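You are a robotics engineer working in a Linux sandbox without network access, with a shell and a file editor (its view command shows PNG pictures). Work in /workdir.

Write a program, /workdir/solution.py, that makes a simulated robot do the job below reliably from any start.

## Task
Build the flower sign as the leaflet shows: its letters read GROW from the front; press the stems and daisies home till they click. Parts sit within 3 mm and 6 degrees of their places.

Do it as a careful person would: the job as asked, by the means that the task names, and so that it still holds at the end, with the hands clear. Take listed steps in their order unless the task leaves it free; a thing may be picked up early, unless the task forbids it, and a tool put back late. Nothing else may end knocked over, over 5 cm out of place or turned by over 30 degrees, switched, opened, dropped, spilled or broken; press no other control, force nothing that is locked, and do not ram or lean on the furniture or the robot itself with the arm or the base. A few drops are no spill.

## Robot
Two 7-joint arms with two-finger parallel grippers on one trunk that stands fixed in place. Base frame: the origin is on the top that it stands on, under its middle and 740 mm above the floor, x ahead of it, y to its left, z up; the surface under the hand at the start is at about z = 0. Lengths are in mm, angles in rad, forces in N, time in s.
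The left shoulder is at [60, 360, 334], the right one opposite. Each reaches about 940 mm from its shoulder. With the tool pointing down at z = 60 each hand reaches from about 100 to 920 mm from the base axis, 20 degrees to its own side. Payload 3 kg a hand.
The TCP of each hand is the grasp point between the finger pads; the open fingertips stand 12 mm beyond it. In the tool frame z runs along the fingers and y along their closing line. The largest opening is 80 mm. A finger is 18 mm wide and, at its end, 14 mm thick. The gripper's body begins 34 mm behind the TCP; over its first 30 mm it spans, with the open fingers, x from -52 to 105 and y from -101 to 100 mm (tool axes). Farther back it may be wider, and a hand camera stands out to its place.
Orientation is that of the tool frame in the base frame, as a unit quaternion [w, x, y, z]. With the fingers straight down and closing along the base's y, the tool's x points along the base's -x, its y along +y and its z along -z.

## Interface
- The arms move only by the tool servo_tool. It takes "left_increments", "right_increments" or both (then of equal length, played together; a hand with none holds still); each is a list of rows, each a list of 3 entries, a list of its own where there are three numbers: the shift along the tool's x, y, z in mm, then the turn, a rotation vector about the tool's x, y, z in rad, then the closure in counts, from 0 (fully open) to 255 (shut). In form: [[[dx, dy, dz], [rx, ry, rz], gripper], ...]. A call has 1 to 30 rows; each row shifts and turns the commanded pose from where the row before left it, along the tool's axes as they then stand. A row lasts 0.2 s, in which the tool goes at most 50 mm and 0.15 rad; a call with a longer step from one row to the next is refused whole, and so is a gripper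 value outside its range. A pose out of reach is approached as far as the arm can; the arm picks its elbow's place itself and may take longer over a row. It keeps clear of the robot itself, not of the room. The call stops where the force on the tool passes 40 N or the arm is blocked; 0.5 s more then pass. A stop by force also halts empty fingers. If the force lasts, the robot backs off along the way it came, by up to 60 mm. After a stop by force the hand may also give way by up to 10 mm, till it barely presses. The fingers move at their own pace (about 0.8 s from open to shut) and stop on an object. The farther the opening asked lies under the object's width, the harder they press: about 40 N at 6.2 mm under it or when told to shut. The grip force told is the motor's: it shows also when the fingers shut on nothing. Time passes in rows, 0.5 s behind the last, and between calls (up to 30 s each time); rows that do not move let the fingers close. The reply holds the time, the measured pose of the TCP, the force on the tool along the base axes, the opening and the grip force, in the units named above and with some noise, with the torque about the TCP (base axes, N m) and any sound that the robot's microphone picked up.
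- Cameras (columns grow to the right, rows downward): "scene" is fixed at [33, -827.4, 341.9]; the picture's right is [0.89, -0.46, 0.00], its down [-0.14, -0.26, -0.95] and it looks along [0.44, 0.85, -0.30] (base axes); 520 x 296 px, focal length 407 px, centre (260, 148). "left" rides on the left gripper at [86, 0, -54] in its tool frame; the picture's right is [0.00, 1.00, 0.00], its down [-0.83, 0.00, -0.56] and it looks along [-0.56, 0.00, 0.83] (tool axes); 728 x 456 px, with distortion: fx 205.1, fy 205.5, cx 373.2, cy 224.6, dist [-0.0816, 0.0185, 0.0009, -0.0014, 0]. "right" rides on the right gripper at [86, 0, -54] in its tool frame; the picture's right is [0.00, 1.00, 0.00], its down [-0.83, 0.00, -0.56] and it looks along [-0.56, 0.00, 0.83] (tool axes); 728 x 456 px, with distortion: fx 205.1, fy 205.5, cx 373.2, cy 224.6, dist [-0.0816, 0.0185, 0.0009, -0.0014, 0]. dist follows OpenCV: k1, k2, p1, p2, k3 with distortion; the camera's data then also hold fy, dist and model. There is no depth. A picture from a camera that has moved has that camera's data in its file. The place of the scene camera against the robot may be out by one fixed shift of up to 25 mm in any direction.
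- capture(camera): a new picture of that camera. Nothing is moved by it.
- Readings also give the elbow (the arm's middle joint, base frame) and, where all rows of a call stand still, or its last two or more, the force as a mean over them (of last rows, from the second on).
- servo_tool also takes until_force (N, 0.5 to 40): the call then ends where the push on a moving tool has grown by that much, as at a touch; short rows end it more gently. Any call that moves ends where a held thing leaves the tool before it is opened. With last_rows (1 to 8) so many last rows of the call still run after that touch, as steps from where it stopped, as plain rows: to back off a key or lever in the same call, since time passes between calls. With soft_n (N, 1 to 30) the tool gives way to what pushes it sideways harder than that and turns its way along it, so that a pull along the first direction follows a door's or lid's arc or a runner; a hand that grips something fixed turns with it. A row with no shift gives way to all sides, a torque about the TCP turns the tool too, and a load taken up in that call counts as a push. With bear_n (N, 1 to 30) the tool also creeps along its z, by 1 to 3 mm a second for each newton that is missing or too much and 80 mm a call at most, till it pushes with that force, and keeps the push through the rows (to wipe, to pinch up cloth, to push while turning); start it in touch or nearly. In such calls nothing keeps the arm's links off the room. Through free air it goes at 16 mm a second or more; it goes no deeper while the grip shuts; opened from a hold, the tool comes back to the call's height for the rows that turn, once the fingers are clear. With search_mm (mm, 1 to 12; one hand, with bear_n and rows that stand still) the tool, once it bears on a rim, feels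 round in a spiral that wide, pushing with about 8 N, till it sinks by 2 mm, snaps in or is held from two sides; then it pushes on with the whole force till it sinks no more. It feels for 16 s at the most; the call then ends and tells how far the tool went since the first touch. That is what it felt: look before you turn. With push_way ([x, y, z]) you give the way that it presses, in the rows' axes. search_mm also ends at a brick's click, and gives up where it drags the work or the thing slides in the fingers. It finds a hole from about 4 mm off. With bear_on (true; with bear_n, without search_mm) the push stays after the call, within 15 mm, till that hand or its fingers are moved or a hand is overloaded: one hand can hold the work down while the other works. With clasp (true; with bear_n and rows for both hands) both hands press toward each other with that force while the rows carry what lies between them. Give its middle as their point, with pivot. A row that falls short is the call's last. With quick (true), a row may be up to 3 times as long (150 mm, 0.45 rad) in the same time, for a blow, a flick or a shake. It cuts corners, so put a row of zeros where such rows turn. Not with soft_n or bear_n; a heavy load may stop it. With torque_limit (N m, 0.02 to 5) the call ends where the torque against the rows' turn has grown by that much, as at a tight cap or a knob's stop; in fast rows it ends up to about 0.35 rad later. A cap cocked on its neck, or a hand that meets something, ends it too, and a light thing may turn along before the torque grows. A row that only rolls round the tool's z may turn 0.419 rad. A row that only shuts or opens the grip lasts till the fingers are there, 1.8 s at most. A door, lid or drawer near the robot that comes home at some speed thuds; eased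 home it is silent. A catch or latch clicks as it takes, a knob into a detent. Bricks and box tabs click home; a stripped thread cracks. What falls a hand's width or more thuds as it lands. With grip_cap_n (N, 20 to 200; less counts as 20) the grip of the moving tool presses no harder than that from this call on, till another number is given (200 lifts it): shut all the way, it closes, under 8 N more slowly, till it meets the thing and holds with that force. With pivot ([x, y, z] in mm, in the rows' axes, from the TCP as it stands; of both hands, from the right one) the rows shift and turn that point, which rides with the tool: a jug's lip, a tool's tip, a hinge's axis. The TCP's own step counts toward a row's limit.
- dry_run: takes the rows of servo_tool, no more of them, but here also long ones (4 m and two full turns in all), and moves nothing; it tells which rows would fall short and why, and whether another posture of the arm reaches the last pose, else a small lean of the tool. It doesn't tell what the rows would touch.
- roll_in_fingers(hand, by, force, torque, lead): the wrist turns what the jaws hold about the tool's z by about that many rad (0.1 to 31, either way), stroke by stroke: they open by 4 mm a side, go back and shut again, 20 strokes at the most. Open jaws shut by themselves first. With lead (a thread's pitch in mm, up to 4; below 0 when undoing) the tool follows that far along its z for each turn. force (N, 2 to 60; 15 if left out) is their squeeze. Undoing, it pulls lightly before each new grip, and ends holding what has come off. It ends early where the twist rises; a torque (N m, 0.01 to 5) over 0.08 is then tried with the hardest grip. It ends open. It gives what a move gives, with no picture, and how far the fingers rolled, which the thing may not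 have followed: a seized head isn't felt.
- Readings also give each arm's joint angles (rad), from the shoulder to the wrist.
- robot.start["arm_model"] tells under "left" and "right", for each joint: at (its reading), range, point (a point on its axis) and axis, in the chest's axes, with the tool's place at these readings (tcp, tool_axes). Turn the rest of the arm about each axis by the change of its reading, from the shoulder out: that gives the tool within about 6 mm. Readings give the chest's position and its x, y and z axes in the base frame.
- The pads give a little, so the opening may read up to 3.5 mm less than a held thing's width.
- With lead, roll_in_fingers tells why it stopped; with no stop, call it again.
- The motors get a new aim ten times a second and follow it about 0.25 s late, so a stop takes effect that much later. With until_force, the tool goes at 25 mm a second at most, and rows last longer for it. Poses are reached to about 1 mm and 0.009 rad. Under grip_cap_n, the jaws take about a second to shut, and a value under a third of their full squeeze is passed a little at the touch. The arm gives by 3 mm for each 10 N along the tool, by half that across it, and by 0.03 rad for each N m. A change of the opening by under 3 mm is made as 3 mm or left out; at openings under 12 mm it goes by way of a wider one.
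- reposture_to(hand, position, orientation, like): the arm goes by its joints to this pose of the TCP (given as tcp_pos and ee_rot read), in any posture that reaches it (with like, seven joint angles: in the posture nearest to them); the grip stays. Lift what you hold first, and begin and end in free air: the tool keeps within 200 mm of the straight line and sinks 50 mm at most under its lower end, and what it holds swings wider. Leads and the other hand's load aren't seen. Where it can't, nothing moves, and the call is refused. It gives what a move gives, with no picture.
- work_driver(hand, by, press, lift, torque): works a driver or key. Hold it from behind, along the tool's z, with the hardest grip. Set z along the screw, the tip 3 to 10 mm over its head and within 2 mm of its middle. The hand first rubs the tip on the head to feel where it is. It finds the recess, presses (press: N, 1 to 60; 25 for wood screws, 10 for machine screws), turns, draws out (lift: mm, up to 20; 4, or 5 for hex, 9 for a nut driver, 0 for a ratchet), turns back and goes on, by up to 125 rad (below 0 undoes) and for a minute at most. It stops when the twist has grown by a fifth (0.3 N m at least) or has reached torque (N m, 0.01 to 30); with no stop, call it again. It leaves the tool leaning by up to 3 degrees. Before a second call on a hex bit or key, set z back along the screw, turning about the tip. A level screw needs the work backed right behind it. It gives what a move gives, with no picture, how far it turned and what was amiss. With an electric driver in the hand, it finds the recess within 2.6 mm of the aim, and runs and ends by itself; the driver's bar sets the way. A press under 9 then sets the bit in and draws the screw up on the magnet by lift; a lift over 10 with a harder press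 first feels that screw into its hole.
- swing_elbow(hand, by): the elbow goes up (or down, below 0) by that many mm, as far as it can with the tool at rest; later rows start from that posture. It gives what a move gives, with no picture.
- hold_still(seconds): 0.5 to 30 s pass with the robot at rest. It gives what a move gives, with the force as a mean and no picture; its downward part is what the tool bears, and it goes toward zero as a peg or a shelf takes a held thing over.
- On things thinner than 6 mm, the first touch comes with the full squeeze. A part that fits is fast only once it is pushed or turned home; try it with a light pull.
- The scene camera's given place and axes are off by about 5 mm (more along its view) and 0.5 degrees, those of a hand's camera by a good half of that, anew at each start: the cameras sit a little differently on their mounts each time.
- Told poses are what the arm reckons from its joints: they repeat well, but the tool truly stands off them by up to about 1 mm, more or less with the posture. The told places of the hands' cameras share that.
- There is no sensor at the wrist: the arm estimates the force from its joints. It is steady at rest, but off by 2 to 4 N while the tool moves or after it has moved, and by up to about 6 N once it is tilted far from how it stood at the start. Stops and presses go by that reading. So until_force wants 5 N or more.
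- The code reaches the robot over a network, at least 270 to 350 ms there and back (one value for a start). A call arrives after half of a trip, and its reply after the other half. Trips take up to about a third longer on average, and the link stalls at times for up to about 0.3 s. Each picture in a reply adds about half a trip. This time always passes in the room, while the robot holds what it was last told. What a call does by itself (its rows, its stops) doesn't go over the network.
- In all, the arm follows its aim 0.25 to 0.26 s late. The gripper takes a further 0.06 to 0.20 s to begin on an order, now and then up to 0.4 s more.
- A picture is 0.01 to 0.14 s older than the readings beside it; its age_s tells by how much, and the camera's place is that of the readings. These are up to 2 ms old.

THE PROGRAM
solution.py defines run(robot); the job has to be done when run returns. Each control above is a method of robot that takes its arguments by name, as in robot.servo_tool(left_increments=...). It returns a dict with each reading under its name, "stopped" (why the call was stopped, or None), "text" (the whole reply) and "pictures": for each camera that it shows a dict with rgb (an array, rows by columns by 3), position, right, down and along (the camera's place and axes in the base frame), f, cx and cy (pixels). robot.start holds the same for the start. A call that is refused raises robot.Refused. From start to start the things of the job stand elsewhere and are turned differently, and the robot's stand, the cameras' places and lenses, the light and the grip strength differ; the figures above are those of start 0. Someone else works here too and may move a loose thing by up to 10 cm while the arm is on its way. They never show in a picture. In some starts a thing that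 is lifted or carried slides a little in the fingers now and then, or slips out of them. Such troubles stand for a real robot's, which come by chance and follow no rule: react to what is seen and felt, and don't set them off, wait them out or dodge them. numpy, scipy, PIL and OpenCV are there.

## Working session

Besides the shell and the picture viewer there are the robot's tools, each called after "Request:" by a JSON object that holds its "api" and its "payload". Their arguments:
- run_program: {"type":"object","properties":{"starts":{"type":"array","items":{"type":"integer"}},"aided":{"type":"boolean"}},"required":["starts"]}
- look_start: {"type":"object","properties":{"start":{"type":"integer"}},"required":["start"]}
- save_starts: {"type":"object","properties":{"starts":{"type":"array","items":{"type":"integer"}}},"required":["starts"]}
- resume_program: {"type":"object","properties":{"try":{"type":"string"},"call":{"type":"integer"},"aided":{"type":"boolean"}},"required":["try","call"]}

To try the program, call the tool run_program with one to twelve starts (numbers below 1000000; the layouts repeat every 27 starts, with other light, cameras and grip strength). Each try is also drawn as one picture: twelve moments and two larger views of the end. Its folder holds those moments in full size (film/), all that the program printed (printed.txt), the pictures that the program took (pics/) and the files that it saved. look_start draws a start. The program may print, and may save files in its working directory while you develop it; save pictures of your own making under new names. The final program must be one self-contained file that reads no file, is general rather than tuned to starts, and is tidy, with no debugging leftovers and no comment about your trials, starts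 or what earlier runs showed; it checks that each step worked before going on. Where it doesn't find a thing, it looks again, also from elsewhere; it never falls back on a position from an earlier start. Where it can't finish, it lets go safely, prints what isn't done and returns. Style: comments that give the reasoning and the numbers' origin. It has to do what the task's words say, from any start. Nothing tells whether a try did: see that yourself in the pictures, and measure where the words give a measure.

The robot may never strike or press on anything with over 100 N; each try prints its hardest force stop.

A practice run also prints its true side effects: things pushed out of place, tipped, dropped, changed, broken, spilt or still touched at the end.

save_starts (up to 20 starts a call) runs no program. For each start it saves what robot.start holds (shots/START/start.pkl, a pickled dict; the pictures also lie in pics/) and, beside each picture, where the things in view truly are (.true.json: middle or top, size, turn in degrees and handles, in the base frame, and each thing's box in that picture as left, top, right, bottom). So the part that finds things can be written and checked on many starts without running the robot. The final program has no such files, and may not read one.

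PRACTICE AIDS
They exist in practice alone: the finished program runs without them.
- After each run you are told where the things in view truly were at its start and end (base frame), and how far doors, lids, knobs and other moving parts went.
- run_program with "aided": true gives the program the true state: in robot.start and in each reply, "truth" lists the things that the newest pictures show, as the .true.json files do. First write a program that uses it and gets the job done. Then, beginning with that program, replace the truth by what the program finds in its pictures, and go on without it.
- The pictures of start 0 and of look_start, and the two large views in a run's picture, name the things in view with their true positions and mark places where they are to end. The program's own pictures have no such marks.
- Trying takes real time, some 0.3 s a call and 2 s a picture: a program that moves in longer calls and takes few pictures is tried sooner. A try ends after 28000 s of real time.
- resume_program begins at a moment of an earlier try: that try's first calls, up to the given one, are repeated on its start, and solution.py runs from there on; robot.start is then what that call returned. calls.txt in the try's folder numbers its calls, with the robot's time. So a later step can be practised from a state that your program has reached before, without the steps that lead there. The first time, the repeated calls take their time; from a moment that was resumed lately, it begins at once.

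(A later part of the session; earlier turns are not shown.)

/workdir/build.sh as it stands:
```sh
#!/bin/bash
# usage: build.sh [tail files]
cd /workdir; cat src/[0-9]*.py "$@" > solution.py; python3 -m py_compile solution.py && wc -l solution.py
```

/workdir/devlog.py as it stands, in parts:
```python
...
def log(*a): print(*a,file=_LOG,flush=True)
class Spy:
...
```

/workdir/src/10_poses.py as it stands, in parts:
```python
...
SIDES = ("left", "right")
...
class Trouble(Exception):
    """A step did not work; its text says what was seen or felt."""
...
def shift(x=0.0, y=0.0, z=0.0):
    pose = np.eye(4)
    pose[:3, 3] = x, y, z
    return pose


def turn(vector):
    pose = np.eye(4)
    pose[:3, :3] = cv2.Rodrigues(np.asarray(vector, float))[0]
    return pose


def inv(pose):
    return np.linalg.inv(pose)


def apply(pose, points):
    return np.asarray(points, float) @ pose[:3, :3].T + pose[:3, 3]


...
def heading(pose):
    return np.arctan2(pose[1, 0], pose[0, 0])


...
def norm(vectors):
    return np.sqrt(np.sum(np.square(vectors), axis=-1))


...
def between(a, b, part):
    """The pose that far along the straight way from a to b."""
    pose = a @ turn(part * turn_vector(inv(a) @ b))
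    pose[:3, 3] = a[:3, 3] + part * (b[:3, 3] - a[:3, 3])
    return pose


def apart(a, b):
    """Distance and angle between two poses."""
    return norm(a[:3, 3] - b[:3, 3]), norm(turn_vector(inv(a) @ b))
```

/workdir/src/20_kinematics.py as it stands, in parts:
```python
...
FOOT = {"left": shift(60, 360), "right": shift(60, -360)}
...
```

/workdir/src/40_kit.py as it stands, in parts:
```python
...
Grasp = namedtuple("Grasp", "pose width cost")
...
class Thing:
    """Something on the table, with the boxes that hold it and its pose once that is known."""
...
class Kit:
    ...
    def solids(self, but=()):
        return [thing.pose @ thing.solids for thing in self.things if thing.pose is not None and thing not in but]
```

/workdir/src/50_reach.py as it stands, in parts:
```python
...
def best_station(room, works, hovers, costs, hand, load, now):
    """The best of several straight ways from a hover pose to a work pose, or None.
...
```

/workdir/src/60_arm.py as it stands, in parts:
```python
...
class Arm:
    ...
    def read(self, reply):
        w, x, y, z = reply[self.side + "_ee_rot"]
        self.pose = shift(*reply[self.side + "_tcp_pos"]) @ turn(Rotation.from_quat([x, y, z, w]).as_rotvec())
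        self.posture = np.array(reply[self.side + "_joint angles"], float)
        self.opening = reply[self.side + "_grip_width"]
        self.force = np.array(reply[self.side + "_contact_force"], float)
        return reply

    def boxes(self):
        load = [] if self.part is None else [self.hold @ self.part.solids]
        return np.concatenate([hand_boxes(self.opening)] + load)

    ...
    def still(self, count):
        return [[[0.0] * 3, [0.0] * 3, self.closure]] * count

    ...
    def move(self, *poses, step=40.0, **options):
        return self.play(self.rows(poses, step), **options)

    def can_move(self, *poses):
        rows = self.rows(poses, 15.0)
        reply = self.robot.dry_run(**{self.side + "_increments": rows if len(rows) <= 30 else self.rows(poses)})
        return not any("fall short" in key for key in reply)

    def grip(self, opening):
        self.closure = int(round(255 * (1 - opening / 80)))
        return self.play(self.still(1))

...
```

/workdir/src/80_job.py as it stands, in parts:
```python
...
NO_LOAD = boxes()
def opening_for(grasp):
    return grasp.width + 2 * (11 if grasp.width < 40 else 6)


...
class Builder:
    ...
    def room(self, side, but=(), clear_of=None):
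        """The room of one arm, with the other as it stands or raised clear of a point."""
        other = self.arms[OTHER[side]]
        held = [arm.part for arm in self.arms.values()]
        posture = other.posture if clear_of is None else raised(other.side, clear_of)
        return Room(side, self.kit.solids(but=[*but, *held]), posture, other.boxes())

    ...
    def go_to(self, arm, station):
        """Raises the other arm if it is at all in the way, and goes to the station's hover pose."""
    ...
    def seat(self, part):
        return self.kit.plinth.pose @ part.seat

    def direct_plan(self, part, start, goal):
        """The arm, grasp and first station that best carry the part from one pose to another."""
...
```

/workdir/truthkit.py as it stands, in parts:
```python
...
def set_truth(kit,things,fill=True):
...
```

```bash
cd /workdir; ls -lt --time-style=full-iso runs/*_start{27,28,29,30,31,32}/log.txt; grep -h real runs/*_start{27,28,29,30,31,32}/log.txt; cat runs/*_start27/log.txt | cut -c1-220
```

```text
-rw-r--r-- 1 agent agent 2410 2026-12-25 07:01:52.895232709 +0000 runs/019_start31/log.txt
-rw-r--r-- 1 agent agent 2561 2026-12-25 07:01:51.750376977 +0000 runs/019_start30/log.txt
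-rw-r--r-- 1 agent agent 2559 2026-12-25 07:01:37.067751302 +0000 runs/019_start28/log.txt
-rw-r--r-- 1 agent agent 2696 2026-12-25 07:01:33.861928933 +0000 runs/019_start27/log.txt
-rw-r--r-- 1 agent agent 2540 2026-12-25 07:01:33.763800119 +0000 runs/019_start29/log.txt
-rw-r--r-- 1 agent agent 2557 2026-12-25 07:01:33.635800817 +0000 runs/019_start32/log.txt
real 35.88172388076782
real 38.284602880477905
real 35.05416941642761
real 35.59490919113159
real 36.54683756828308
real 35.662708044052124
  #1 1.4 servo {'left_increments': 3, 'right_increments': 3} [512.4 115.1 420. ] F [ 0.2  0.3 -0.7] w 80.0 0.0 q [ 0.41 -0.15  0.08  2.01  0.01  1.28  0.49]  {"left joints allow a turn about the tool's z of": [4.189, -1.
station (np.float64(0.6118658486348809), array([-0.37, -0.2 , -1.07,  1.99, -0.1 ,  1.84,  0.14]))
  #2 3.9 repos {'hand': 'right'} [357.  -11.5 764.3] F [-0.7  1.   3.2] w 80.0 0.0 q [ 1.13 -0.39 -0.18  1.52 -0.1   1.45  0.22] dq 0.03 
  #3 6.2 repos {'hand': 'right'} [  65.8  -40.9 1024.7] F [ 0.4 -0.4  2. ] w 80.0 0.1 q [ 1.51 -0.26  0.02  0.71  0.02  1.59 -0.01] dq 0.04 
  #4 9.0 repos {'hand': 'left'} [460.6 579.9 408.7] F [-0.3  1.1  0.3] w 80.0 0.0 q [ 0.01 -0.17 -0.48  2.   -0.04  1.56  0.31] dq 0.02 
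  #5 11.1 repos {'hand': 'left'} [ 81.8 760.  386.8] F [ 0.8  0.6 -0.4] w 80.0 0.2 q [-0.4  -0.2  -1.05  2.   -0.1   1.83  0.14] dq 0.03 
  #6 pic000 left
station (np.float64(0.5851708256538309), array([ 0.06, -0.19, -0.31,  2.04, -0.03,  1.87,  0.05]))
  #7 14.7 repos {'hand': 'left'} [419.2 462.1 406.6] F [-0.6  0.5 -1. ] w 80.0 0.0 q [ 0.04 -0.19 -0.3   2.04 -0.03  1.87  0.04] dq 0.02 
  #8 pic001 left
station (np.float64(0.5957502206454283), array([-0.05,  0.09,  0.77,  1.75, -0.04,  1.91,  0.05]))
  #9 18.2 repos {'hand': 'left'} [411.5  74.3 407.1] F [-0.3  1.8 -0.3] w 80.0 0.1 q [ 0.    0.09  0.71  1.76 -0.04  1.91  0.04] dq 0.06 
  #10 pic002 left
station (np.float64(0.6482493224504511), array([ 0.01, -0.53, -1.3 ,  1.98, -0.29,  1.9 ,  0.4 ]))
  #11 21.3 repos {'hand': 'left'} [375.6  10.4 776.6] F [ 0.   0.6 -0.6] w 80.0 0.0 q [ 0.48  0.01  0.41  0.88 -0.11  1.99 -0.16] dq 0.38 
  #12 24.1 repos {'hand': 'left'} [  65.7   41.8 1025.1] F [ 2.2 -1.3 -2.5] w 80.0 0.1 q [ 1.52 -0.25  0.02  0.7   0.01  1.6  -0.01] dq 0.03 
  #13 26.6 repos {'hand': 'right'} [ 495.3 -422.5  751.6] F [-1.1  2.2  1.7] w 80.0 0.1 q [ 0.72 -0.38 -0.62  1.35 -0.11  1.74  0.18] dq 0.04 
  #14 28.8 repos {'hand': 'right'} [  81.3 -761.5  386.8] F [0.3 1.6 1.8] w 80.0 0.1 q [-0.02 -0.48 -1.3   1.98 -0.27  1.89  0.36] dq 0.04 
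  #15 pic003 right
station (np.float64(0.5849941833121123), array([ 0.52, -0.25, -0.72,  2.04, -0.09,  1.88,  0.14]))
  #16 32.2 repos {'hand': 'right'} [ 419.9 -462.4  407.5] F [-1.8  0.5  0.2] w 80.0 0.0 q [ 0.55 -0.25 -0.74  2.04 -0.1   1.88  0.14] dq 0.02 
  #17 pic004 right
station (np.float64(0.5874087846117825), array([ 1.34,  0.09, -0.68,  1.75,  0.03,  1.91, -0.04]))
  #18 36.0 repos {'hand': 'right'} [411.6 -74.  406.9] F [-2.4  0.7  1.3] w 80.0 0.0 q [ 1.33  0.09 -0.67  1.76  0.03  1.91 -0.03] dq 0.01 
  #19 pic005 right
real 35.88172388076782
```

```bash
cd /workdir; python3 - <<'E'
import pickle,cv2,numpy as np
def L(r,i): return pickle.load(open(f'runs/{r}/pic{i:03d}.pkl','rb'))
ims=[L('019_start28',i)[1]['rgb'][:,:,::-1] for i in (0,3,1,4,2,5)]
cv2.imwrite('v/a.png',np.vstack([np.hstack(ims[i:i+2]) for i in (0,2,4)]))
ims=[L('019_start%d'%s,i)[1]['rgb'][:,:,::-1] for s,i in ((27,2),(29,5),(30,2),(31,5),(32,2),(32,5))]
cv2.imwrite('v/b.png',np.vstack([np.hstack(ims[i:i+2]) for i in (0,2,4)]))
E
```

```text
(no output)
```

View /workdir/v/a.png

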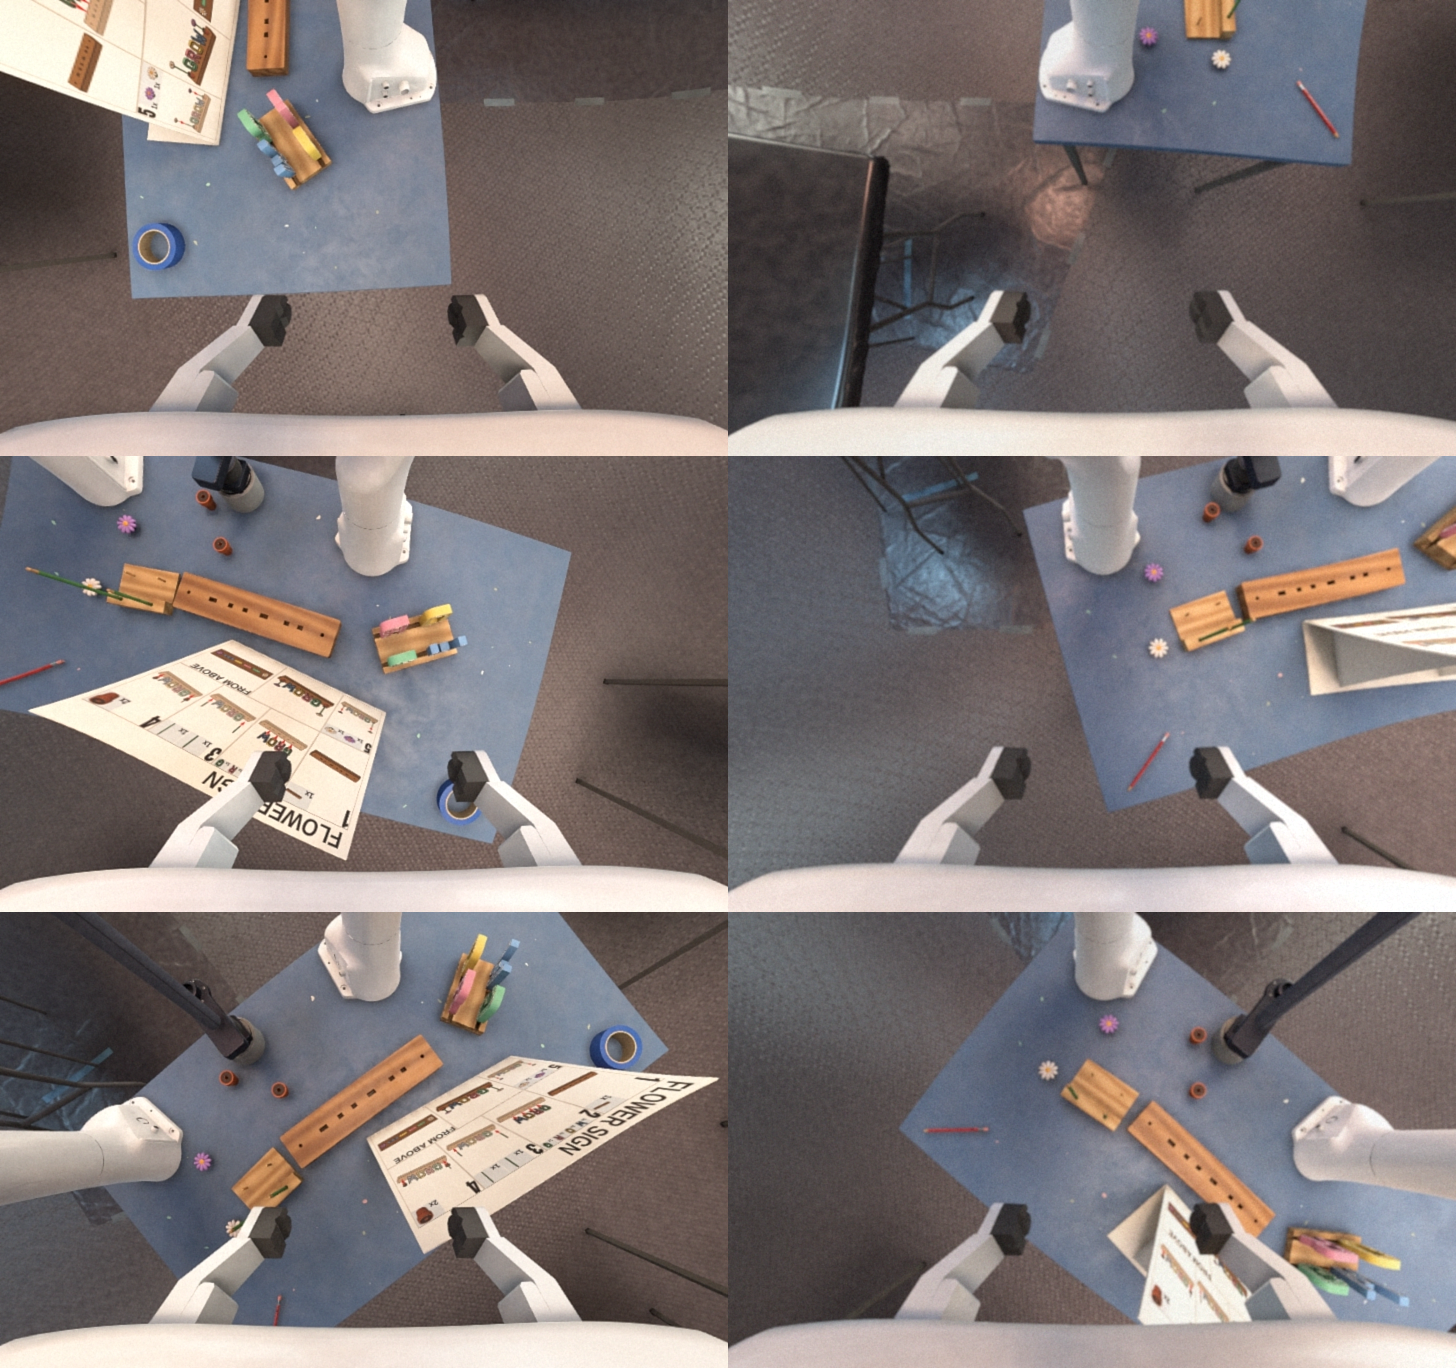

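View /workdir/v/b.png

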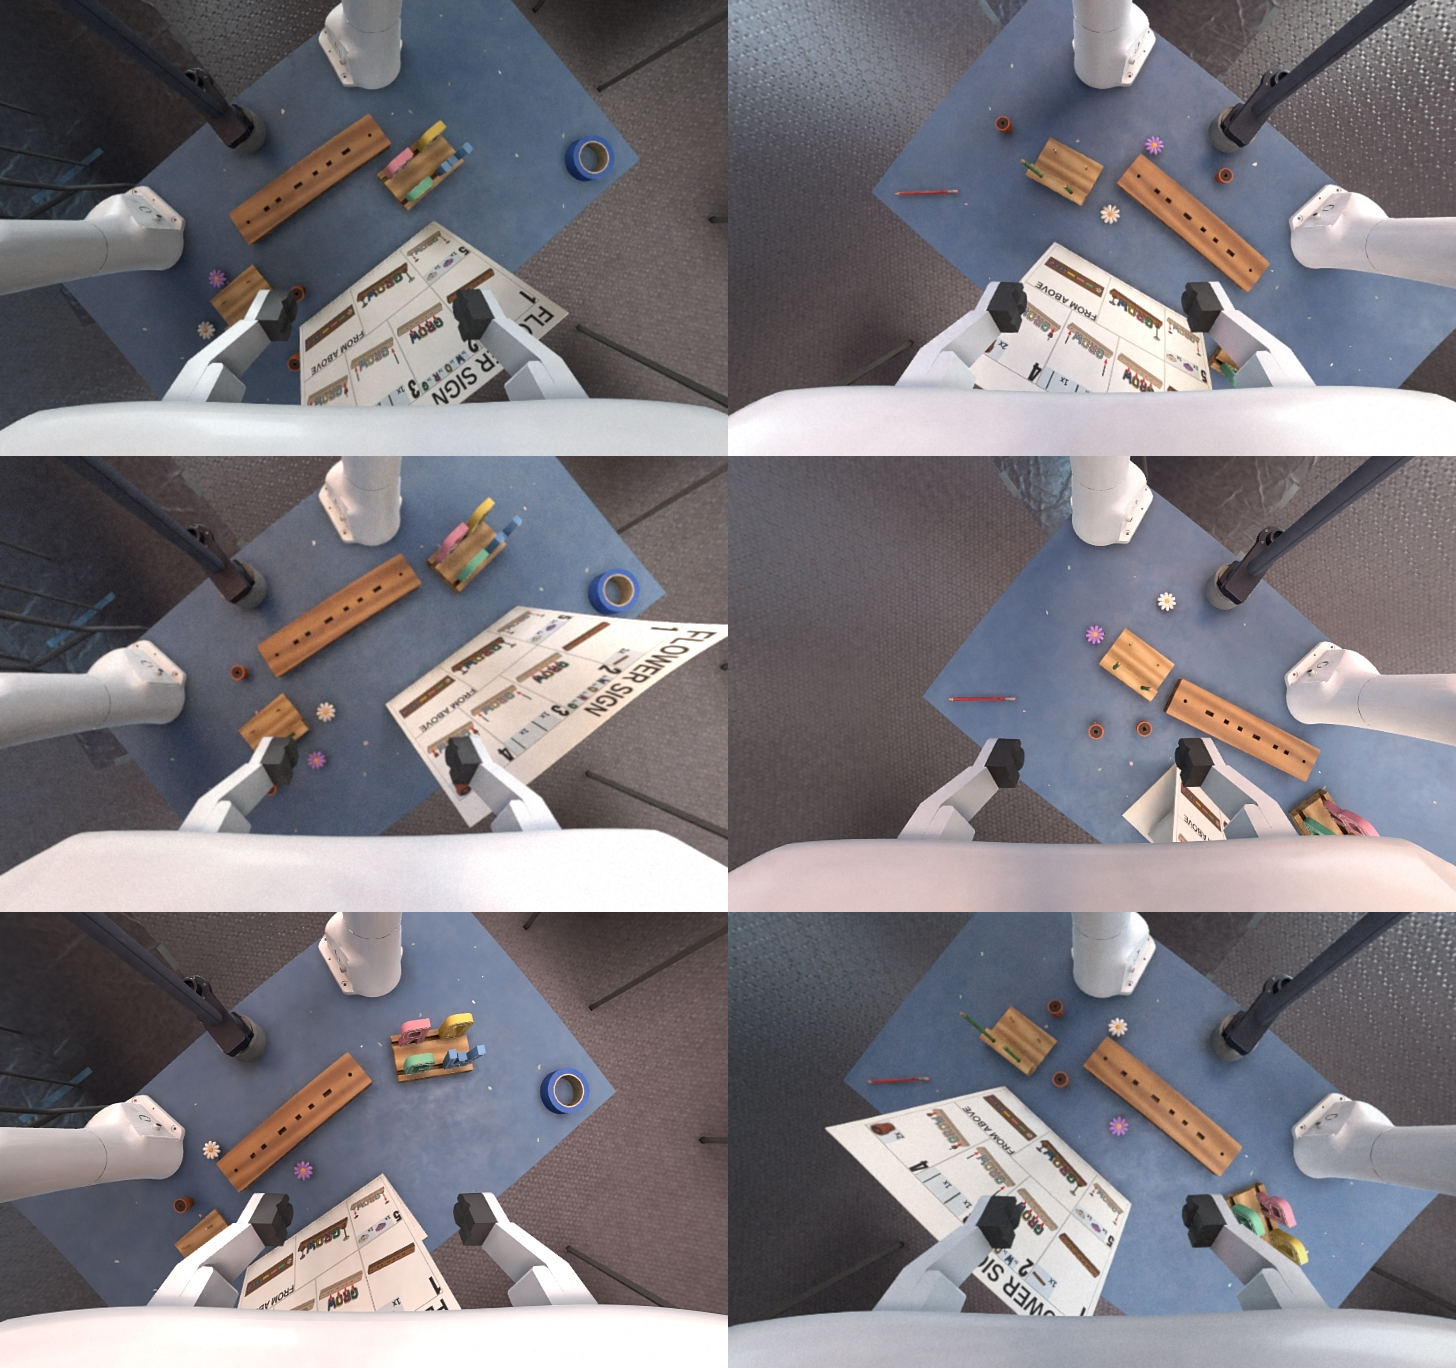

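```bash
cd /workdir; cat > e8.py <<'E'
exec(open('/workdir/truthkit.py').read())
MOUNT = shift(86,0,-54) @ np.array([[0,-0.829,-0.559,0],[1,0,0,0],[0,-0.559,0.829,0],[0,0,0,1.0]])
u,_,vt=np.linalg.svd(MOUNT[:3,:3]); MOUNT[:3,:3]=u@vt
NAMES={'G':'gee letter','R':'ar letter','O':'oh letter','W':'double-u letter','plinth':'sign plinth'}
def tname(p): return NAMES.get(p.name) or {'pot':'little pot','daisy':'daisy head'}.get(getattr(p,'kind',''),p.name)
def centre(p): return np.array([0,0,14.]) if 'holder' in p.name else np.array([0,0,133.]) if p.name=='leaflet' else p.solids[0,:3,3]
def eye_pose(eye, head): return shift(*eye) @ turn(head*Z) @ np.array([[0,1,0,0],[1,0,0,0],[0,0,-1,0],[0,0,0,1.0]])
def snap(b,arm,tag):
    n=b.robot.npic; b.robot.capture(camera=arm.side)
    pickle.dump(dict(tag=tag,arms={s:(a.pose,a.posture,a.opening,a.part and a.part.name,a.hold) for s,a in b.arms.items()},poses={t.name:t.pose for t in b.kit.things}),open('st%03d.pkl'%n,'wb'))
def true_of(b,p,pose):
    c=apply(pose,centre(p)); L=[t for t in b.robot.truth if t['name']==tname(p)]
    if tname(p) in('little pot','daisy head'):
        o=[q for q in b.kit.parts if tname(q)==tname(p) and q is not p][0]
        if o.pose is not None: L=[t for t in L if norm(t['centre']-apply(o.pose,centre(o)))>6]
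    return (min(L,key=lambda t:norm(t['centre']-c)) if L else None),c
def look(b,arm,tag):
    snap(b,arm,tag)
    for p in b.kit.things:
        if p.pose is None or p.name=='unseen': continue
        held=p is arm.part
        t,c=true_of(b,p,arm.pose@arm.hold if held else p.pose)
        if t is None:
            if held: log('HELD NOT SEEN')
            continue
        d=np.array(t['centre'])-c
        if 'holder' in p.name: d[2]=0
        if held:
            log('HELD',p.name,d,'yaw',t['yaw'],'tilt',t['tilt'],'believed yaw %.1f'%np.degrees(heading(arm.pose@arm.hold)))
            if norm(d)>25: log('EVENT lost',p.name,t); arm.part=None; p.pose=None; arm.grip(40); raise Trouble('lost')
            if norm(d)>2.5 or t['tilt']>3: log('EVENT slid',p.name,d,inv(arm.pose)[:3,:3]@d,t['tilt']); arm.hold=inv(arm.pose)@shift(*d)@arm.pose@arm.hold
            continue
        dy=(t['yaw']-np.degrees(heading(p.pose))+90)%180-90
        if getattr(p,'kind','') in('pot','stem','daisy'): dy=0
        if norm(d[:2])>1.6 or abs(dy)>1.5 or abs(d[2])>2:
            log('EVENT moved' if norm(d)>5 else 'off',p.name,d,'dyaw %.1f'%dy,'tilt',t['tilt'])
            p.pose=shift(*(c+d))@turn(np.radians(dy)*Z)@shift(*-c)@p.pose
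        p.tilt=t['tilt']
def pick(b,part,arm,grasp,station):
    arm.grip(opening_for(grasp)); b.go_to(arm,station)
    before=part.pose; look(b,arm,'pick '+part.name)
    if apart(before,part.pose)[0]>8: raise Trouble('moved')
    work=part.pose@inv(before)@station.work
    if not arm.can_move(work,station.hover): raise Trouble('out of reach')
    arm.move(shift(z=25)@work)
    if arm.move(work,step=10,until_force=10)['stopped']: arm.move(station.hover); raise Trouble('touch on the way down')
    arm.grip(0)
    arm.part,arm.hold=part,inv(arm.pose)@part.pose; arm.hold[1,3]=inv(grasp.pose)[1,3]
    snap(b,arm,'gripped '+part.name)
    up=shift(z=station.hover[2,3]-arm.pose[2,3])@arm.pose
    arm.move(between(arm.pose,up,0.15),between(arm.pose,up,0.3),up,step=25)
    look(b,arm,'lifted '+part.name)
def place(b,arm):
    part=arm.part; grasp=Grasp(inv(arm.hold),arm.opening+1,0.0)
    for _ in range(2):
        station=b.station(arm.side,part,b.seat(part),grasp)
        if station is None: raise Trouble('no station')
        spin=inv(b.seat(part))@station.work@arm.hold; before=b.seat(part)
        b.go_to(arm,station); look(b,arm,'over '+part.name)
        if apart(before,b.seat(part))[0]<8: break
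    work=b.seat(part)@spin@inv(arm.hold)
    if not arm.can_move(work,station.hover): raise Trouble('out of reach')
    arm.move(shift(z=part.entry+14)@work,step=25)
    look(b,arm,'close '+part.name); work=b.seat(part)@spin@inv(arm.hold)
    ring=lambda r,n:[(r*np.cos(a),r*np.sin(a)) for a in np.arange(n)*2*np.pi/n]
    for dx,dy in [(0,0)]+ring(1.5,5)+ring(3,9):
        w=shift(dx,dy)@work
        if dx or dy: arm.move(shift(z=5)@arm.pose)
        arm.move(shift(z=part.entry+4)@w)
        reply=arm.move(shift(z=part.entry+1)@w,shift(z=-1.5)@w,step=4,until_force=13)
        left=arm.pose[2,3]-work[2,3]; log('LEFT',part.name,'%.1f of %.0f at'%(left,part.entry),np.round([dx,dy],1),reply.get('heard'))
        if left<part.entry-3.5: break
    if part.kind in('stem','daisy') and 'snap' not in str(reply.get('heard')):
        for force in (22,34):
            reply=arm.move(shift(z=-12)@arm.pose,step=1.5,until_force=force)
            log('PRESS',force,'%.1f'%(arm.pose[2,3]-work[2,3]),reply.get('heard'))
            if reply.get('heard'): break
    arm.grip(opening_for(grasp)); part.pose,arm.part=b.seat(part),None
    arm.move(shift(z=station.hover[2,3]-arm.pose[2,3])@arm.pose,step=25)
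    look(b,arm,'done '+part.name)
def run(robot):
    robot=Spy(robot); b=Builder(robot)
    pickle.dump(robot.start,open('start.pkl','wb'))
    unseen=Thing('unseen',boxes((-1000,1000,-1000,1000,0,250))); unseen.pose=np.eye(4); b.kit.things.append(unseen)
    rows={s:a.rows([shift(z=420-a.pose[2,3])@a.pose]) for s,a in b.arms.items()}
    n=max(map(len,rows.values()))
    reply=robot.servo_tool(**{s+'_increments':r+b.arms[s].still(n-len(r)) for s,r in rows.items()})
    for a in b.arms.values(): a.read(reply)
    T={(t['name'],tuple(t['centre'])):t for t in robot.truth}
    for side in SIDES:
        arm=b.arms[side]; sg=np.sign(FOOT[side][1,3])
        for x,y,z in ((140,680,480),(380,450,500),(380,100,500)):
            eye=np.array([x,sg*y,z]); d=eye-FOOT[side][:3,3]
            works=np.array([eye_pose(eye,np.arctan2(d[1],d[0])+k)@inv(MOUNT) for k in (0,-.3,.3)])
            st=best_station(b.room(side,clear_of=eye),works,works,np.array([0,.2,.2]),arm.boxes(),NO_LOAD,arm.posture)
            b.go_to(arm,st); snap(b,arm,'survey')
            T.update({(t['name'],tuple(t['centre'])):t for t in robot.truth})
    b.kit.things.remove(unseen); set_truth(b.kit,list(T.values())); pickle.dump(list(T.values()),open('truth0.pkl','wb'))
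    for p,t in zip(b.kit.daisies,[t for t in T.values() if t['name']=='daisy head']): p.tilt=t['tilt']
    near=lambda p:min(norm(b.seat(p)[:2,3]-FOOT[s][:2,3]) for s in SIDES)
    for part in sorted(b.kit.letters,key=near)+b.kit.parts[4:]:
        log('=====',part.name,'real %.0f'%(time.time()-robot.t0))
        if part.kind in('pot','daisy') and not b.kit.stems[int(part.seat[0,3]>0)].fitted: continue
        for attempt in range(3):
            if part.pose is None or getattr(part,'tilt',0)>5: break
            try:
                plan=b.direct_plan(part,part.pose,b.seat(part)); log('plan',plan and (plan[0].side,round(np.degrees(np.arcsin(plan[1].pose[2,0]))),round(plan[2].cost,2)))
                if plan is None: break
                pick(b,part,*plan); place(b,plan[0]); part.fitted=True; break
            except Trouble as e:
                log('TROUBLE',part.name,e)
                if any(a.part for a in b.arms.values()): log('ABORT'); return
    log('real',time.time()-robot.t0,'cpu',time.process_time())
E
./build.sh devlog.py e8.py
```

```text
862 solution.py
```

Request:
{"api": "run_program", "payload": {"starts": [34,35,39,42,44,46,48,49,50,51,52,53], "aided": true}}

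```text
start 34: the program ran to its end; ended at 347 s after 244 calls; force stops 0; side effects: none; picture: runs/020_start34/film.png
truly, at the start (base frame, mm): sign plinth middle [294.0, 155.0, 14.0], turned 73.0 degrees; gee letter middle [302.0, 469.0, 53.0], turned 111.0 degrees; ar letter middle [236.0, 445.0, 53.0], turned -69.0 degrees; oh letter middle [202.0, 534.0, 53.0], turned -69.0 degrees; double-u letter middle [269.0, 556.0, 53.0], turned -69.0 degrees; little pot middle [77.0, -128.0, 14.0], turned 160.0 degrees; little pot middle [8.0, 102.0, 14.0], turned -90.0 degrees; long stem middle [298.0, -235.0, 75.0], turned -89.0 degrees; daisy head middle [143.0, -257.0, 9.0], turned -49.0 degrees; daisy head middle [442.0, -181.0, 9.0], turned -14.0 degrees; leaflet middle [538.0, 170.0, 133.0], turned -85.0 degrees; letter holder middle [252.0, 503.0, 11.0], turned -69.0 degrees; masking tape middle [600.0, 740.0, 13.0], turned -90.0 degrees
truly, at the end (base frame, mm): sign plinth middle [294.0, 155.0, 14.0], turned 73.0 degrees; gee letter middle [262.0, 51.0, 60.0], turned 73.0 degrees; ar letter middle [236.0, 445.0, 53.0], turned -69.0 degrees; oh letter middle [302.0, 181.0, 60.0], turned 73.0 degrees; double-u letter middle [324.0, 253.0, 60.0], turned 73.0 degrees; little pot middle [242.0, -13.0, 42.0], turned 73.0 degrees; little pot middle [8.0, 102.0, 14.0], turned -90.0 degrees; long stem middle [242.0, -12.0, 80.0], turned -77.0 degrees; daisy head middle [143.0, -257.0, 9.0], turned -49.0 degrees; short stem middle [346.0, 322.0, 62.0], turned -2.0 degrees; daisy head middle [346.0, 322.0, 111.0], turned 37.0 degrees; letter holder middle [252.0, 503.0, 11.0], turned -69.0 degrees; leaflet middle [538.0, 170.0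, 133.0], turned -85.0 degrees

start 35: the program ran to its end; ended at 93 s after 61 calls; force stops 0; side effects: fs oh is still touched; picture: runs/020_start35/film.png
truly, at the start (base frame, mm): sign plinth middle [90.0, -175.0, 14.0], turned 3.0 degrees; ar letter middle [110.0, 3.0, 53.0], turned -116.0 degrees; little pot middle [289.0, -366.0, 14.0], turned -150.0 degrees; long stem middle [310.0, -633.0, 75.0], turned -88.0 degrees; daisy head middle [378.0, -672.0, 9.0], turned 46.0 degrees; short stem middle [308.0, -553.0, 57.0], turned -88.0 degrees; daisy head middle [192.0, -732.0, 9.0], turned 44.0 degrees; leaflet middle [457.0, -186.0, 133.0], turned -91.0 degrees; flower holder middle [269.0, -594.0, 14.0], turned -88.0 degrees
truly, at the end (base frame, mm): sign plinth middle [90.0, -175.0, 14.0], turned 3.0 degrees; gee letter middle [173.0, -29.0, 53.0], turned 64.0 degrees; ar letter middle [50.0, -177.0, 60.0], turned 3.0 degrees; oh letter middle [118.0, -173.0, 181.0], turned 3.0 degrees; double-u letter middle [213.0, 55.0, 53.0], turned -116.0 degrees; little pot middle [115.0, -549.0, 14.0], turned -150.0 degrees; letter holder middle [163.0, 31.0, 11.0], turned -116.0 degrees; leaflet middle [457.0, -186.0, 133.0], turned -91.0 degrees

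start 39: the program ran to its end; ended at 468 s after 318 calls; force stops 0; side effects: none; picture: runs/020_start39/film.png
truly, at the start (base frame, mm): sign plinth middle [276.0, 252.0, 14.0], turned -95.0 degrees; gee letter middle [205.0, 614.0, 53.0], turned 109.0 degrees; ar letter middle [138.0, 593.0, 53.0], turned -71.0 degrees; oh letter middle [107.0, 682.0, 53.0], turned -71.0 degrees; double-u letter middle [174.0, 702.0, 53.0], turned -71.0 degrees; little pot middle [245.0, -226.0, 14.0], turned 99.0 degrees; little pot middle [152.0, 174.0, 14.0], turned -111.0 degrees; long stem middle [364.0, -89.0, 75.0], turned -86.0 degrees; daisy head middle [155.0, -163.0, 9.0], turned -176.0 degrees; short stem middle [358.0, -10.0, 57.0], turned -86.0 degrees; daisy head middle [155.0, 7.0, 9.0], turned 68.0 degrees; letter holder middle [155.0, 649.0, 11.0], turned -71.0 degrees; flower holder middle [321.0, -53.0, 14.0], turned -86.0 degrees; leaflet middle [520.0, 374.0, 133.0], turned -81.0 degrees
truly, at the end (base frame, mm): sign plinth middle [276.0, 252.0, 14.0], turned -95.0 degrees; gee letter middle [205.0, 614.0, 53.0], turned 109.0 degrees; ar letter middle [280.0, 293.0, 60.0], turned -95.0 degrees; oh letter middle [274.0, 223.0, 60.0], turned 86.0 degrees; double-u letter middle [267.0, 149.0, 60.0], turned 85.0 degrees; little pot middle [292.0, 427.0, 42.0], turned -4.0 degrees; little pot middle [248.0, 72.0, 43.0], turned 163.0 degrees; long stem middle [293.0, 426.0, 80.0], turned -125.0 degrees; daisy head middle [293.0, 426.0, 147.0], turned 175.0 degrees; short stem middle [248.0, 116.0, 32.0], turned 26.0 degrees; daisy head middle [207.0, -4.0, 9.0], turned -139.0 degrees; flower holder middle [321.0, -52.0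, 14.0], turned -85.0 degrees; leaflet middle [520.0, 374.0, 133.0], turned -81.0 degrees

start 42: the program ran to its end; ended at 69 s after 42 calls; force stops 0; side effects: fs ge is still touched; picture: runs/020_start42/film.png
truly, at the start (base frame, mm): sign plinth middle [275.0, 258.0, 14.0], turned -92.0 degrees; gee letter middle [288.0, 611.0, 53.0], turned 115.0 degrees; ar letter middle [223.0, 583.0, 53.0], turned -65.0 degrees; oh letter middle [184.0, 669.0, 53.0], turned -65.0 degrees; double-u letter middle [249.0, 695.0, 53.0], turned -65.0 degrees; little pot middle [155.0, 265.0, 14.0], turned 124.0 degrees; long stem middle [377.0, -139.0, 75.0], turned -117.0 degrees; daisy head middle [305.0, -136.0, 18.0], turned 94.0 degrees; short stem middle [413.0, -68.0, 57.0], turned -117.0 degrees; daisy head middle [472.0, -32.0, 9.0], turned -154.0 degrees; leaflet middle [476.0, 320.0, 133.0], turned -95.0 degrees; flower holder middle [359.0, -85.0, 14.0], turned -117.0 degrees; letter holder middle [235.0, 641.0, 11.0], turned -65.0 degrees
truly, at the end (base frame, mm): sign plinth middle [275.0, 258.0, 14.0], turned -92.0 degrees; gee letter middle [304.0, 387.0, 109.0], turned -87.0 degrees; ar letter middle [223.0, 583.0, 53.0], turned -65.0 degrees; oh letter middle [184.0, 669.0, 53.0], turned -65.0 degrees; double-u letter middle [249.0, 695.0, 53.0], turned -65.0 degrees; little pot middle [155.0, 265.0, 14.0], turned 124.0 degrees; long stem middle [377.0, -139.0, 75.0], turned -117.0 degrees; daisy head middle [305.0, -136.0, 18.0], turned 94.0 degrees; short stem middle [413.0, -68.0, 57.0], turned -117.0 degrees; leaflet middle [476.0, 320.0, 133.0], turned -95.0 degrees; letter holder middle [235.0, 641.0, 11.0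], turned -65.0 degrees

start 44: the program ran to its end; ended at 280 s after 198 calls; force stops 0; side effects: none; picture: runs/020_start44/film.png
truly, at the start (base frame, mm): sign plinth middle [249.0, -54.0, 14.0], turned -91.0 degrees; gee letter middle [316.0, 283.0, 53.0], turned 96.0 degrees; ar letter middle [246.0, 277.0, 53.0], turned -84.0 degrees; oh letter middle [236.0, 371.0, 53.0], turned -84.0 degrees; double-u letter middle [306.0, 375.0, 53.0], turned -84.0 degrees; little pot middle [149.0, -55.0, 14.0], turned -57.0 degrees; little pot middle [340.0, -32.0, 14.0], turned -143.0 degrees; long stem middle [446.0, -381.0, 75.0], turned -76.0 degrees; daisy head middle [378.0, -416.0, 19.0], turned 15.0 degrees; short stem middle [427.0, -303.0, 57.0], turned -76.0 degrees; daisy head middle [127.0, -180.0, 9.0], turned 74.0 degrees; leaflet middle [521.0, 18.0, 133.0], turned -101.0 degrees; flower holder middle [398.0, -351.0, 14.0], turned -76.0 degrees; pencil middle [600.0, -600.0, 4.0], turned -50.0 degrees; letter holder middle [276.0, 328.0, 11.0], turned -84.0 degrees
truly, at the end (base frame, mm): sign plinth middle [249.0, -54.0, 14.0], turned -91.0 degrees; gee letter middle [251.0, 55.0, 60.0], turned -91.0 degrees; ar letter middle [250.0, -14.0, 60.0], turned -91.0 degrees; oh letter middle [236.0, 371.0, 53.0], turned -84.0 degrees; double-u letter middle [248.0, -158.0, 60.0], turned 89.0 degrees; little pot middle [149.0, -55.0, 14.0], turned -57.0 degrees; little pot middle [340.0, -32.0, 14.0], turned -143.0 degrees; long stem middle [252.0, 121.0, 80.0], turned -61.0 degrees; daisy head middle [378.0, -415.0, 19.0], turned 15.0 degrees; short stem middle [247.0, -229.0, 62.0], turned -91.0 degrees; daisy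 head middle [75.0, -128.0, 9.0], turned 74.0 degrees; flower holder middle [398.0, -351.0, 14.0], turned -76.0 degrees; leaflet middle [521.0, 18.0, 133.0], turned -101.0 degrees

start 46: the program ran to its end; ended at 394 s after 265 calls; force stops 0; side effects: none; picture: runs/020_start46/film.png
truly, at the start (base frame, mm): sign plinth middle [258.0, 111.0, 14.0], turned -93.0 degrees; gee letter middle [339.0, 399.0, 53.0], turned 59.0 degrees; ar letter middle [280.0, 437.0, 53.0], turned -121.0 degrees; oh letter middle [329.0, 518.0, 53.0], turned -121.0 degrees; double-u letter middle [387.0, 479.0, 53.0], turned -121.0 degrees; little pot middle [506.0, -274.0, 14.0], turned -77.0 degrees; little pot middle [124.0, -10.0, 14.0], turned -105.0 degrees; long stem middle [323.0, -263.0, 75.0], turned -81.0 degrees; daisy head middle [137.0, -135.0, 9.0], turned 121.0 degrees; short stem middle [311.0, -183.0, 57.0], turned -81.0 degrees; daisy head middle [362.0, -63.0, 9.0], turned -160.0 degrees; leaflet middle [555.0, 139.0, 133.0], turned -92.0 degrees; letter holder middle [335.0, 460.0, 11.0], turned -121.0 degrees; masking tape middle [600.0, 690.0, 13.0], turned -90.0 degrees
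truly, at the end (base frame, mm): sign plinth middle [258.0, 111.0, 14.0], turned -93.0 degrees; oh letter middle [256.0, 82.0, 60.0], turned 87.0 degrees; double-u letter middle [252.0, 9.0, 60.0], turned 87.0 degrees; little pot middle [268.0, 286.0, 42.0], turned 150.0 degrees; little pot middle [249.0, -63.0, 42.0], turned -109.0 degrees; daisy head middle [137.0, -135.0, 9.0], turned 121.0 degrees; short stem middle [179.0, -136.0, 4.0], turned 60.0 degrees; daisy head middle [138.0, -77.0, 9.0], turned 142.0 degrees; flower holder middle [278.0, -229.0, 14.0], turned -81.0 degrees; leaflet middle [555.0, 139.0, 133.0], turned -92.0 degrees

start 48: the program ran to its end; ended at 358 s after 259 calls; force stops 0; side effects: none; picture: runs/020_start48/film.png
truly, at the start (base frame, mm): sign plinth middle [467.0, -21.0, 14.0], turned -88.0 degrees; gee letter middle [392.0, -376.0, 53.0], turned -64.0 degrees; ar letter middle [455.0, -346.0, 53.0], turned 116.0 degrees; oh letter middle [497.0, -431.0, 53.0], turned 116.0 degrees; double-u letter middle [433.0, -460.0, 53.0], turned 116.0 degrees; little pot middle [484.0, 269.0, 14.0], turned -101.0 degrees; little pot middle [609.0, 310.0, 14.0], turned -87.0 degrees; long stem middle [292.0, 374.0, 75.0], turned 102.0 degrees; daisy head middle [464.0, 422.0, 9.0], turned -91.0 degrees; short stem middle [308.0, 295.0, 57.0], turned 102.0 degrees; daisy head middle [225.0, 282.0, 9.0], turned -167.0 degrees; flower holder middle [339.0, 343.0, 14.0], turned 102.0 degrees; letter holder middle [445.0, -405.0, 11.0], turned 116.0 degrees; leaflet middle [241.0, -8.0, 133.0], turned 104.0 degrees
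truly, at the end (base frame, mm): sign plinth middle [468.0, -21.0, 14.0], turned -88.0 degrees; gee letter middle [463.0, 88.0, 60.0], turned -88.0 degrees; ar letter middle [466.0, 20.0, 60.0], turned -88.0 degrees; oh letter middle [469.0, -47.0, 60.0], turned -88.0 degrees; double-u letter middle [472.0, -124.0, 60.0], turned -88.0 degrees; little pot middle [461.0, 154.0, 42.0], turned -133.0 degrees; little pot middle [611.0, 311.0, 14.0], turned -81.0 degrees; long stem middle [460.0, 154.0, 80.0], turned 77.0 degrees; daisy head middle [460.0, 154.0, 146.0], turned -156.0 degrees; short stem middle [475.0, -196.0, 62.0], turned 2.0 degrees; daisy head middle [475.0, -196.0, 111.0], turned 129.0 degrees; letter holder middle [445.0, -405.0, 11.0], turned 116.0 degrees; leaflet middle [241.0, -8.0, 133.0], turned 104.0 degrees

start 49: the program ran to its end; ended at 288 s after 197 calls; force stops 0; side effects: fs daisy0 is still touched; picture: runs/020_start49/film.png
truly, at the start (base frame, mm): sign plinth middle [301.0, -258.0, 14.0], turned 90.0 degrees; gee letter middle [212.0, 49.0, 53.0], turned 87.0 degrees; ar letter middle [142.0, 54.0, 53.0], turned -93.0 degrees; oh letter middle [147.0, 149.0, 53.0], turned -93.0 degrees; double-u letter middle [217.0, 142.0, 53.0], turned -93.0 degrees; little pot middle [423.0, -530.0, 14.0], turned 140.0 degrees; long stem middle [358.0, -649.0, 75.0], turned -81.0 degrees; daisy head middle [159.0, -214.0, 9.0], turned 143.0 degrees; short stem middle [345.0, -570.0, 57.0], turned -81.0 degrees; daisy head middle [321.0, -679.0, 17.0], turned 94.0 degrees; leaflet middle [522.0, -175.0, 133.0], turned -82.0 degrees; flower holder middle [312.0, -616.0, 14.0], turned -81.0 degrees
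truly, at the end (base frame, mm): sign plinth middle [300.0, -259.0, 14.0], turned 90.0 degrees; gee letter middle [212.0, 49.0, 53.0], turned 87.0 degrees; ar letter middle [142.0, 54.0, 53.0], turned -93.0 degrees; oh letter middle [300.0, -230.0, 60.0], turned -90.0 degrees; double-u letter middle [300.0, -156.0, 60.0], turned -90.0 degrees; little pot middle [301.0, -433.0, 42.0], turned 60.0 degrees; long stem middle [301.0, -434.0, 80.0], turned -120.0 degrees; daisy head middle [312.0, -428.0, 208.0], turned 163.0 degrees; daisy head middle [321.0, -679.0, 17.0], turned 94.0 degrees; flower holder middle [312.0, -616.0, 14.0], turned -81.0 degrees; leaflet middle [522.0, -175.0, 133.0], turned -82.0 degrees

start 50: the program ran to its end; ended at 340 s after 236 calls; force stops 0; side effects: none; picture: runs/020_start50/film.png
truly, at the start (base frame, mm): sign plinth middle [156.0, 12.0, 14.0], turned -88.0 degrees; gee letter middle [345.0, 291.0, 53.0], turned 79.0 degrees; ar letter middle [276.0, 306.0, 53.0], turned -101.0 degrees; oh letter middle [295.0, 399.0, 53.0], turned -101.0 degrees; double-u letter middle [363.0, 382.0, 53.0], turned -101.0 degrees; little pot middle [39.0, -175.0, 14.0], turned 91.0 degrees; little pot middle [253.0, 31.0, 14.0], turned 20.0 degrees; long stem middle [276.0, -387.0, 75.0], turned -100.0 degrees; daisy head middle [284.0, -133.0, 9.0], turned -159.0 degrees; short stem middle [290.0, -309.0, 57.0], turned -100.0 degrees; daisy head middle [383.0, -412.0, 9.0], turned 134.0 degrees; leaflet middle [509.0, -29.0, 133.0], turned -93.0 degrees; letter holder middle [320.0, 346.0, 11.0], turned -101.0 degrees; flower holder middle [244.0, -341.0, 14.0], turned -100.0 degrees; masking tape middle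 [550.0, 590.0, 13.0], turned -90.0 degrees
truly, at the end (base frame, mm): sign plinth middle [156.0, 12.0, 14.0], turned -88.0 degrees; ar letter middle [155.0, 52.0, 60.0], turned -88.0 degrees; oh letter middle [157.0, -17.0, 60.0], turned 92.0 degrees; double-u letter middle [159.0, -91.0, 60.0], turned -88.0 degrees; little pot middle [39.0, -175.0, 14.0], turned 91.0 degrees; little pot middle [161.0, -163.0, 42.0], turned -58.0 degrees; daisy head middle [151.0, 187.0, 146.0], turned -89.0 degrees; short stem middle [161.0, -163.0, 62.0], turned -103.0 degrees; daisy head middle [161.0, -163.0, 111.0], turned 144.0 degrees; flower holder middle [244.0, -341.0, 14.0], turned -100.0 degrees; leaflet middle [509.0, -29.0, 133.0], turned -93.0 degrees

start 51: the program ran to its end; ended at 334 s after 241 calls; force stops 0; side effects: none; picture: runs/020_start51/film.png
truly, at the start (base frame, mm): sign plinth middle [400.0, -1.0, 14.0], turned 91.0 degrees; gee letter middle [463.0, -322.0, 53.0], turned -94.0 degrees; ar letter middle [533.0, -328.0, 53.0], turned 86.0 degrees; oh letter middle [526.0, -423.0, 53.0], turned 86.0 degrees; double-u letter middle [456.0, -415.0, 53.0], turned 86.0 degrees; little pot middle [179.0, 337.0, 14.0], turned -41.0 degrees; little pot middle [354.0, 468.0, 14.0], turned -133.0 degrees; long stem middle [299.0, 347.0, 75.0], turned 95.0 degrees; daisy head middle [500.0, 73.0, 9.0], turned -140.0 degrees; short stem middle [306.0, 267.0, 57.0], turned 95.0 degrees; daisy head middle [278.0, 452.0, 9.0], turned 89.0 degrees; flower holder middle [342.0, 311.0, 14.0], turned 95.0 degrees; letter holder middle [494.0, -373.0, 11.0], turned 86.0 degrees
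truly, at the end (base frame, mm): sign plinth middle [400.0, -1.0, 14.0], turned 91.0 degrees; gee letter middle [402.0, -110.0, 60.0], turned 91.0 degrees; ar letter middle [401.0, -41.0, 60.0], turned 91.0 degrees; oh letter middle [399.0, 26.0, 60.0], turned 91.0 degrees; double-u letter middle [398.0, 102.0, 60.0], turned 91.0 degrees; little pot middle [179.0, 337.0, 14.0], turned -41.0 degrees; little pot middle [397.0, 174.0, 42.0], turned -28.0 degrees; long stem middle [404.0, -176.0, 80.0], turned -29.0 degrees; daisy head middle [404.0, -176.0, 146.0], turned -161.0 degrees; short stem middle [397.0, 174.0, 62.0], turned 91.0 degrees; daisy head middle [397.0, 174.0, 112.0], turned 180.0 degrees; flower holder middle [342.0, 311.0, 14.0], turned 95.0 degrees; leaflet middle [212.0, -59.0, 133.0], turned 92.0 degrees

start 52: the program ran to its end; ended at 65 s after 37 calls; force stops 0; side effects: fs ge is still touched; picture: runs/020_start52/film.png
truly, at the start (base frame, mm): sign plinth middle [216.0, 244.0, 14.0], turned -104.0 degrees; gee letter middle [279.0, 604.0, 53.0], turned 102.0 degrees; ar letter middle [210.0, 591.0, 53.0], turned -78.0 degrees; oh letter middle [191.0, 684.0, 53.0], turned -78.0 degrees; double-u letter middle [260.0, 695.0, 53.0], turned -78.0 degrees; little pot middle [400.0, 192.0, 14.0], turned 128.0 degrees; little pot middle [568.0, -29.0, 14.0], turned -10.0 degrees; daisy head middle [454.0, -10.0, 9.0], turned -76.0 degrees; short stem middle [299.0, -57.0, 57.0], turned -114.0 degrees; daisy head middle [194.0, -22.0, 9.0], turned -103.0 degrees; letter holder middle [235.0, 645.0, 11.0], turned -78.0 degrees; flower holder middle [246.0, -77.0, 14.0], turned -114.0 degrees; leaflet middle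 [565.0, 385.0, 133.0], turned -96.0 degrees
truly, at the end (base frame, mm): sign plinth middle [216.0, 244.0, 14.0], turned -104.0 degrees; gee letter middle [243.0, 348.0, 106.0], turned -104.0 degrees; ar letter middle [210.0, 591.0, 53.0], turned -78.0 degrees; oh letter middle [191.0, 684.0, 53.0], turned -78.0 degrees; double-u letter middle [260.0, 695.0, 53.0], turned -78.0 degrees; little pot middle [400.0, 192.0, 14.0], turned 128.0 degrees; little pot middle [568.0, -29.0, 14.0], turned -10.0 degrees; daisy head middle [454.0, -10.0, 9.0], turned -76.0 degrees; daisy head middle [194.0, -22.0, 9.0], turned -103.0 degrees; leaflet middle [565.0, 385.0, 133.0], turned -96.0 degrees; letter holder middle [235.0, 645.0, 11.0], turned -78.0 degrees

start 53: the program ran to its end; ended at 358 s after 246 calls; force stops 0; side effects: none; picture: runs/020_start53/film.png
truly, at the start (base frame, mm): sign plinth middle [258.0, 147.0, 14.0], turned -84.0 degrees; gee letter middle [450.0, 486.0, 53.0], turned 114.0 degrees; ar letter middle [386.0, 459.0, 53.0], turned -66.0 degrees; oh letter middle [347.0, 545.0, 53.0], turned -66.0 degrees; double-u letter middle [412.0, 571.0, 53.0], turned -66.0 degrees; little pot middle [124.0, -67.0, 14.0], turned 9.0 degrees; little pot middle [384.0, 163.0, 14.0], turned -83.0 degrees; long stem middle [286.0, -251.0, 75.0], turned -83.0 degrees; daisy head middle [135.0, 78.0, 9.0], turned 42.0 degrees; daisy head middle [381.0, -21.0, 9.0], turned 61.0 degrees; leaflet middle [555.0, 148.0, 133.0], turned -87.0 degrees; letter holder middle [398.0, 517.0, 11.0], turned -66.0 degrees; masking tape middle [600.0, 740.0, 13.0], turned -90.0 degrees
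truly, at the end (base frame, mm): sign plinth middle [258.0, 147.0, 14.0], turned -84.0 degrees; gee letter middle [247.0, 255.0, 60.0], turned -84.0 degrees; ar letter middle [254.0, 187.0, 60.0], turned -84.0 degrees; oh letter middle [261.0, 118.0, 60.0], turned 96.0 degrees; double-u letter middle [269.0, 45.0, 60.0], turned -84.0 degrees; little pot middle [241.0, 321.0, 42.0], turned 111.0 degrees; little pot middle [384.0, 163.0, 14.0], turned -83.0 degrees; long stem middle [241.0, 321.0, 80.0], turned -174.0 degrees; daisy head middle [241.0, 321.0, 146.0], turned 61.0 degrees; short stem middle [276.0, -27.0, 62.0], turned -69.0 degrees; daisy head middle [276.0, -27.0, 112.0], turned 78.0 degrees; flower holder middle [242.0, -216.0, 14.0], turned -83.0 degrees; leaflet middle [555.0, 148.0, 133.0], turned -87.0 degrees
```

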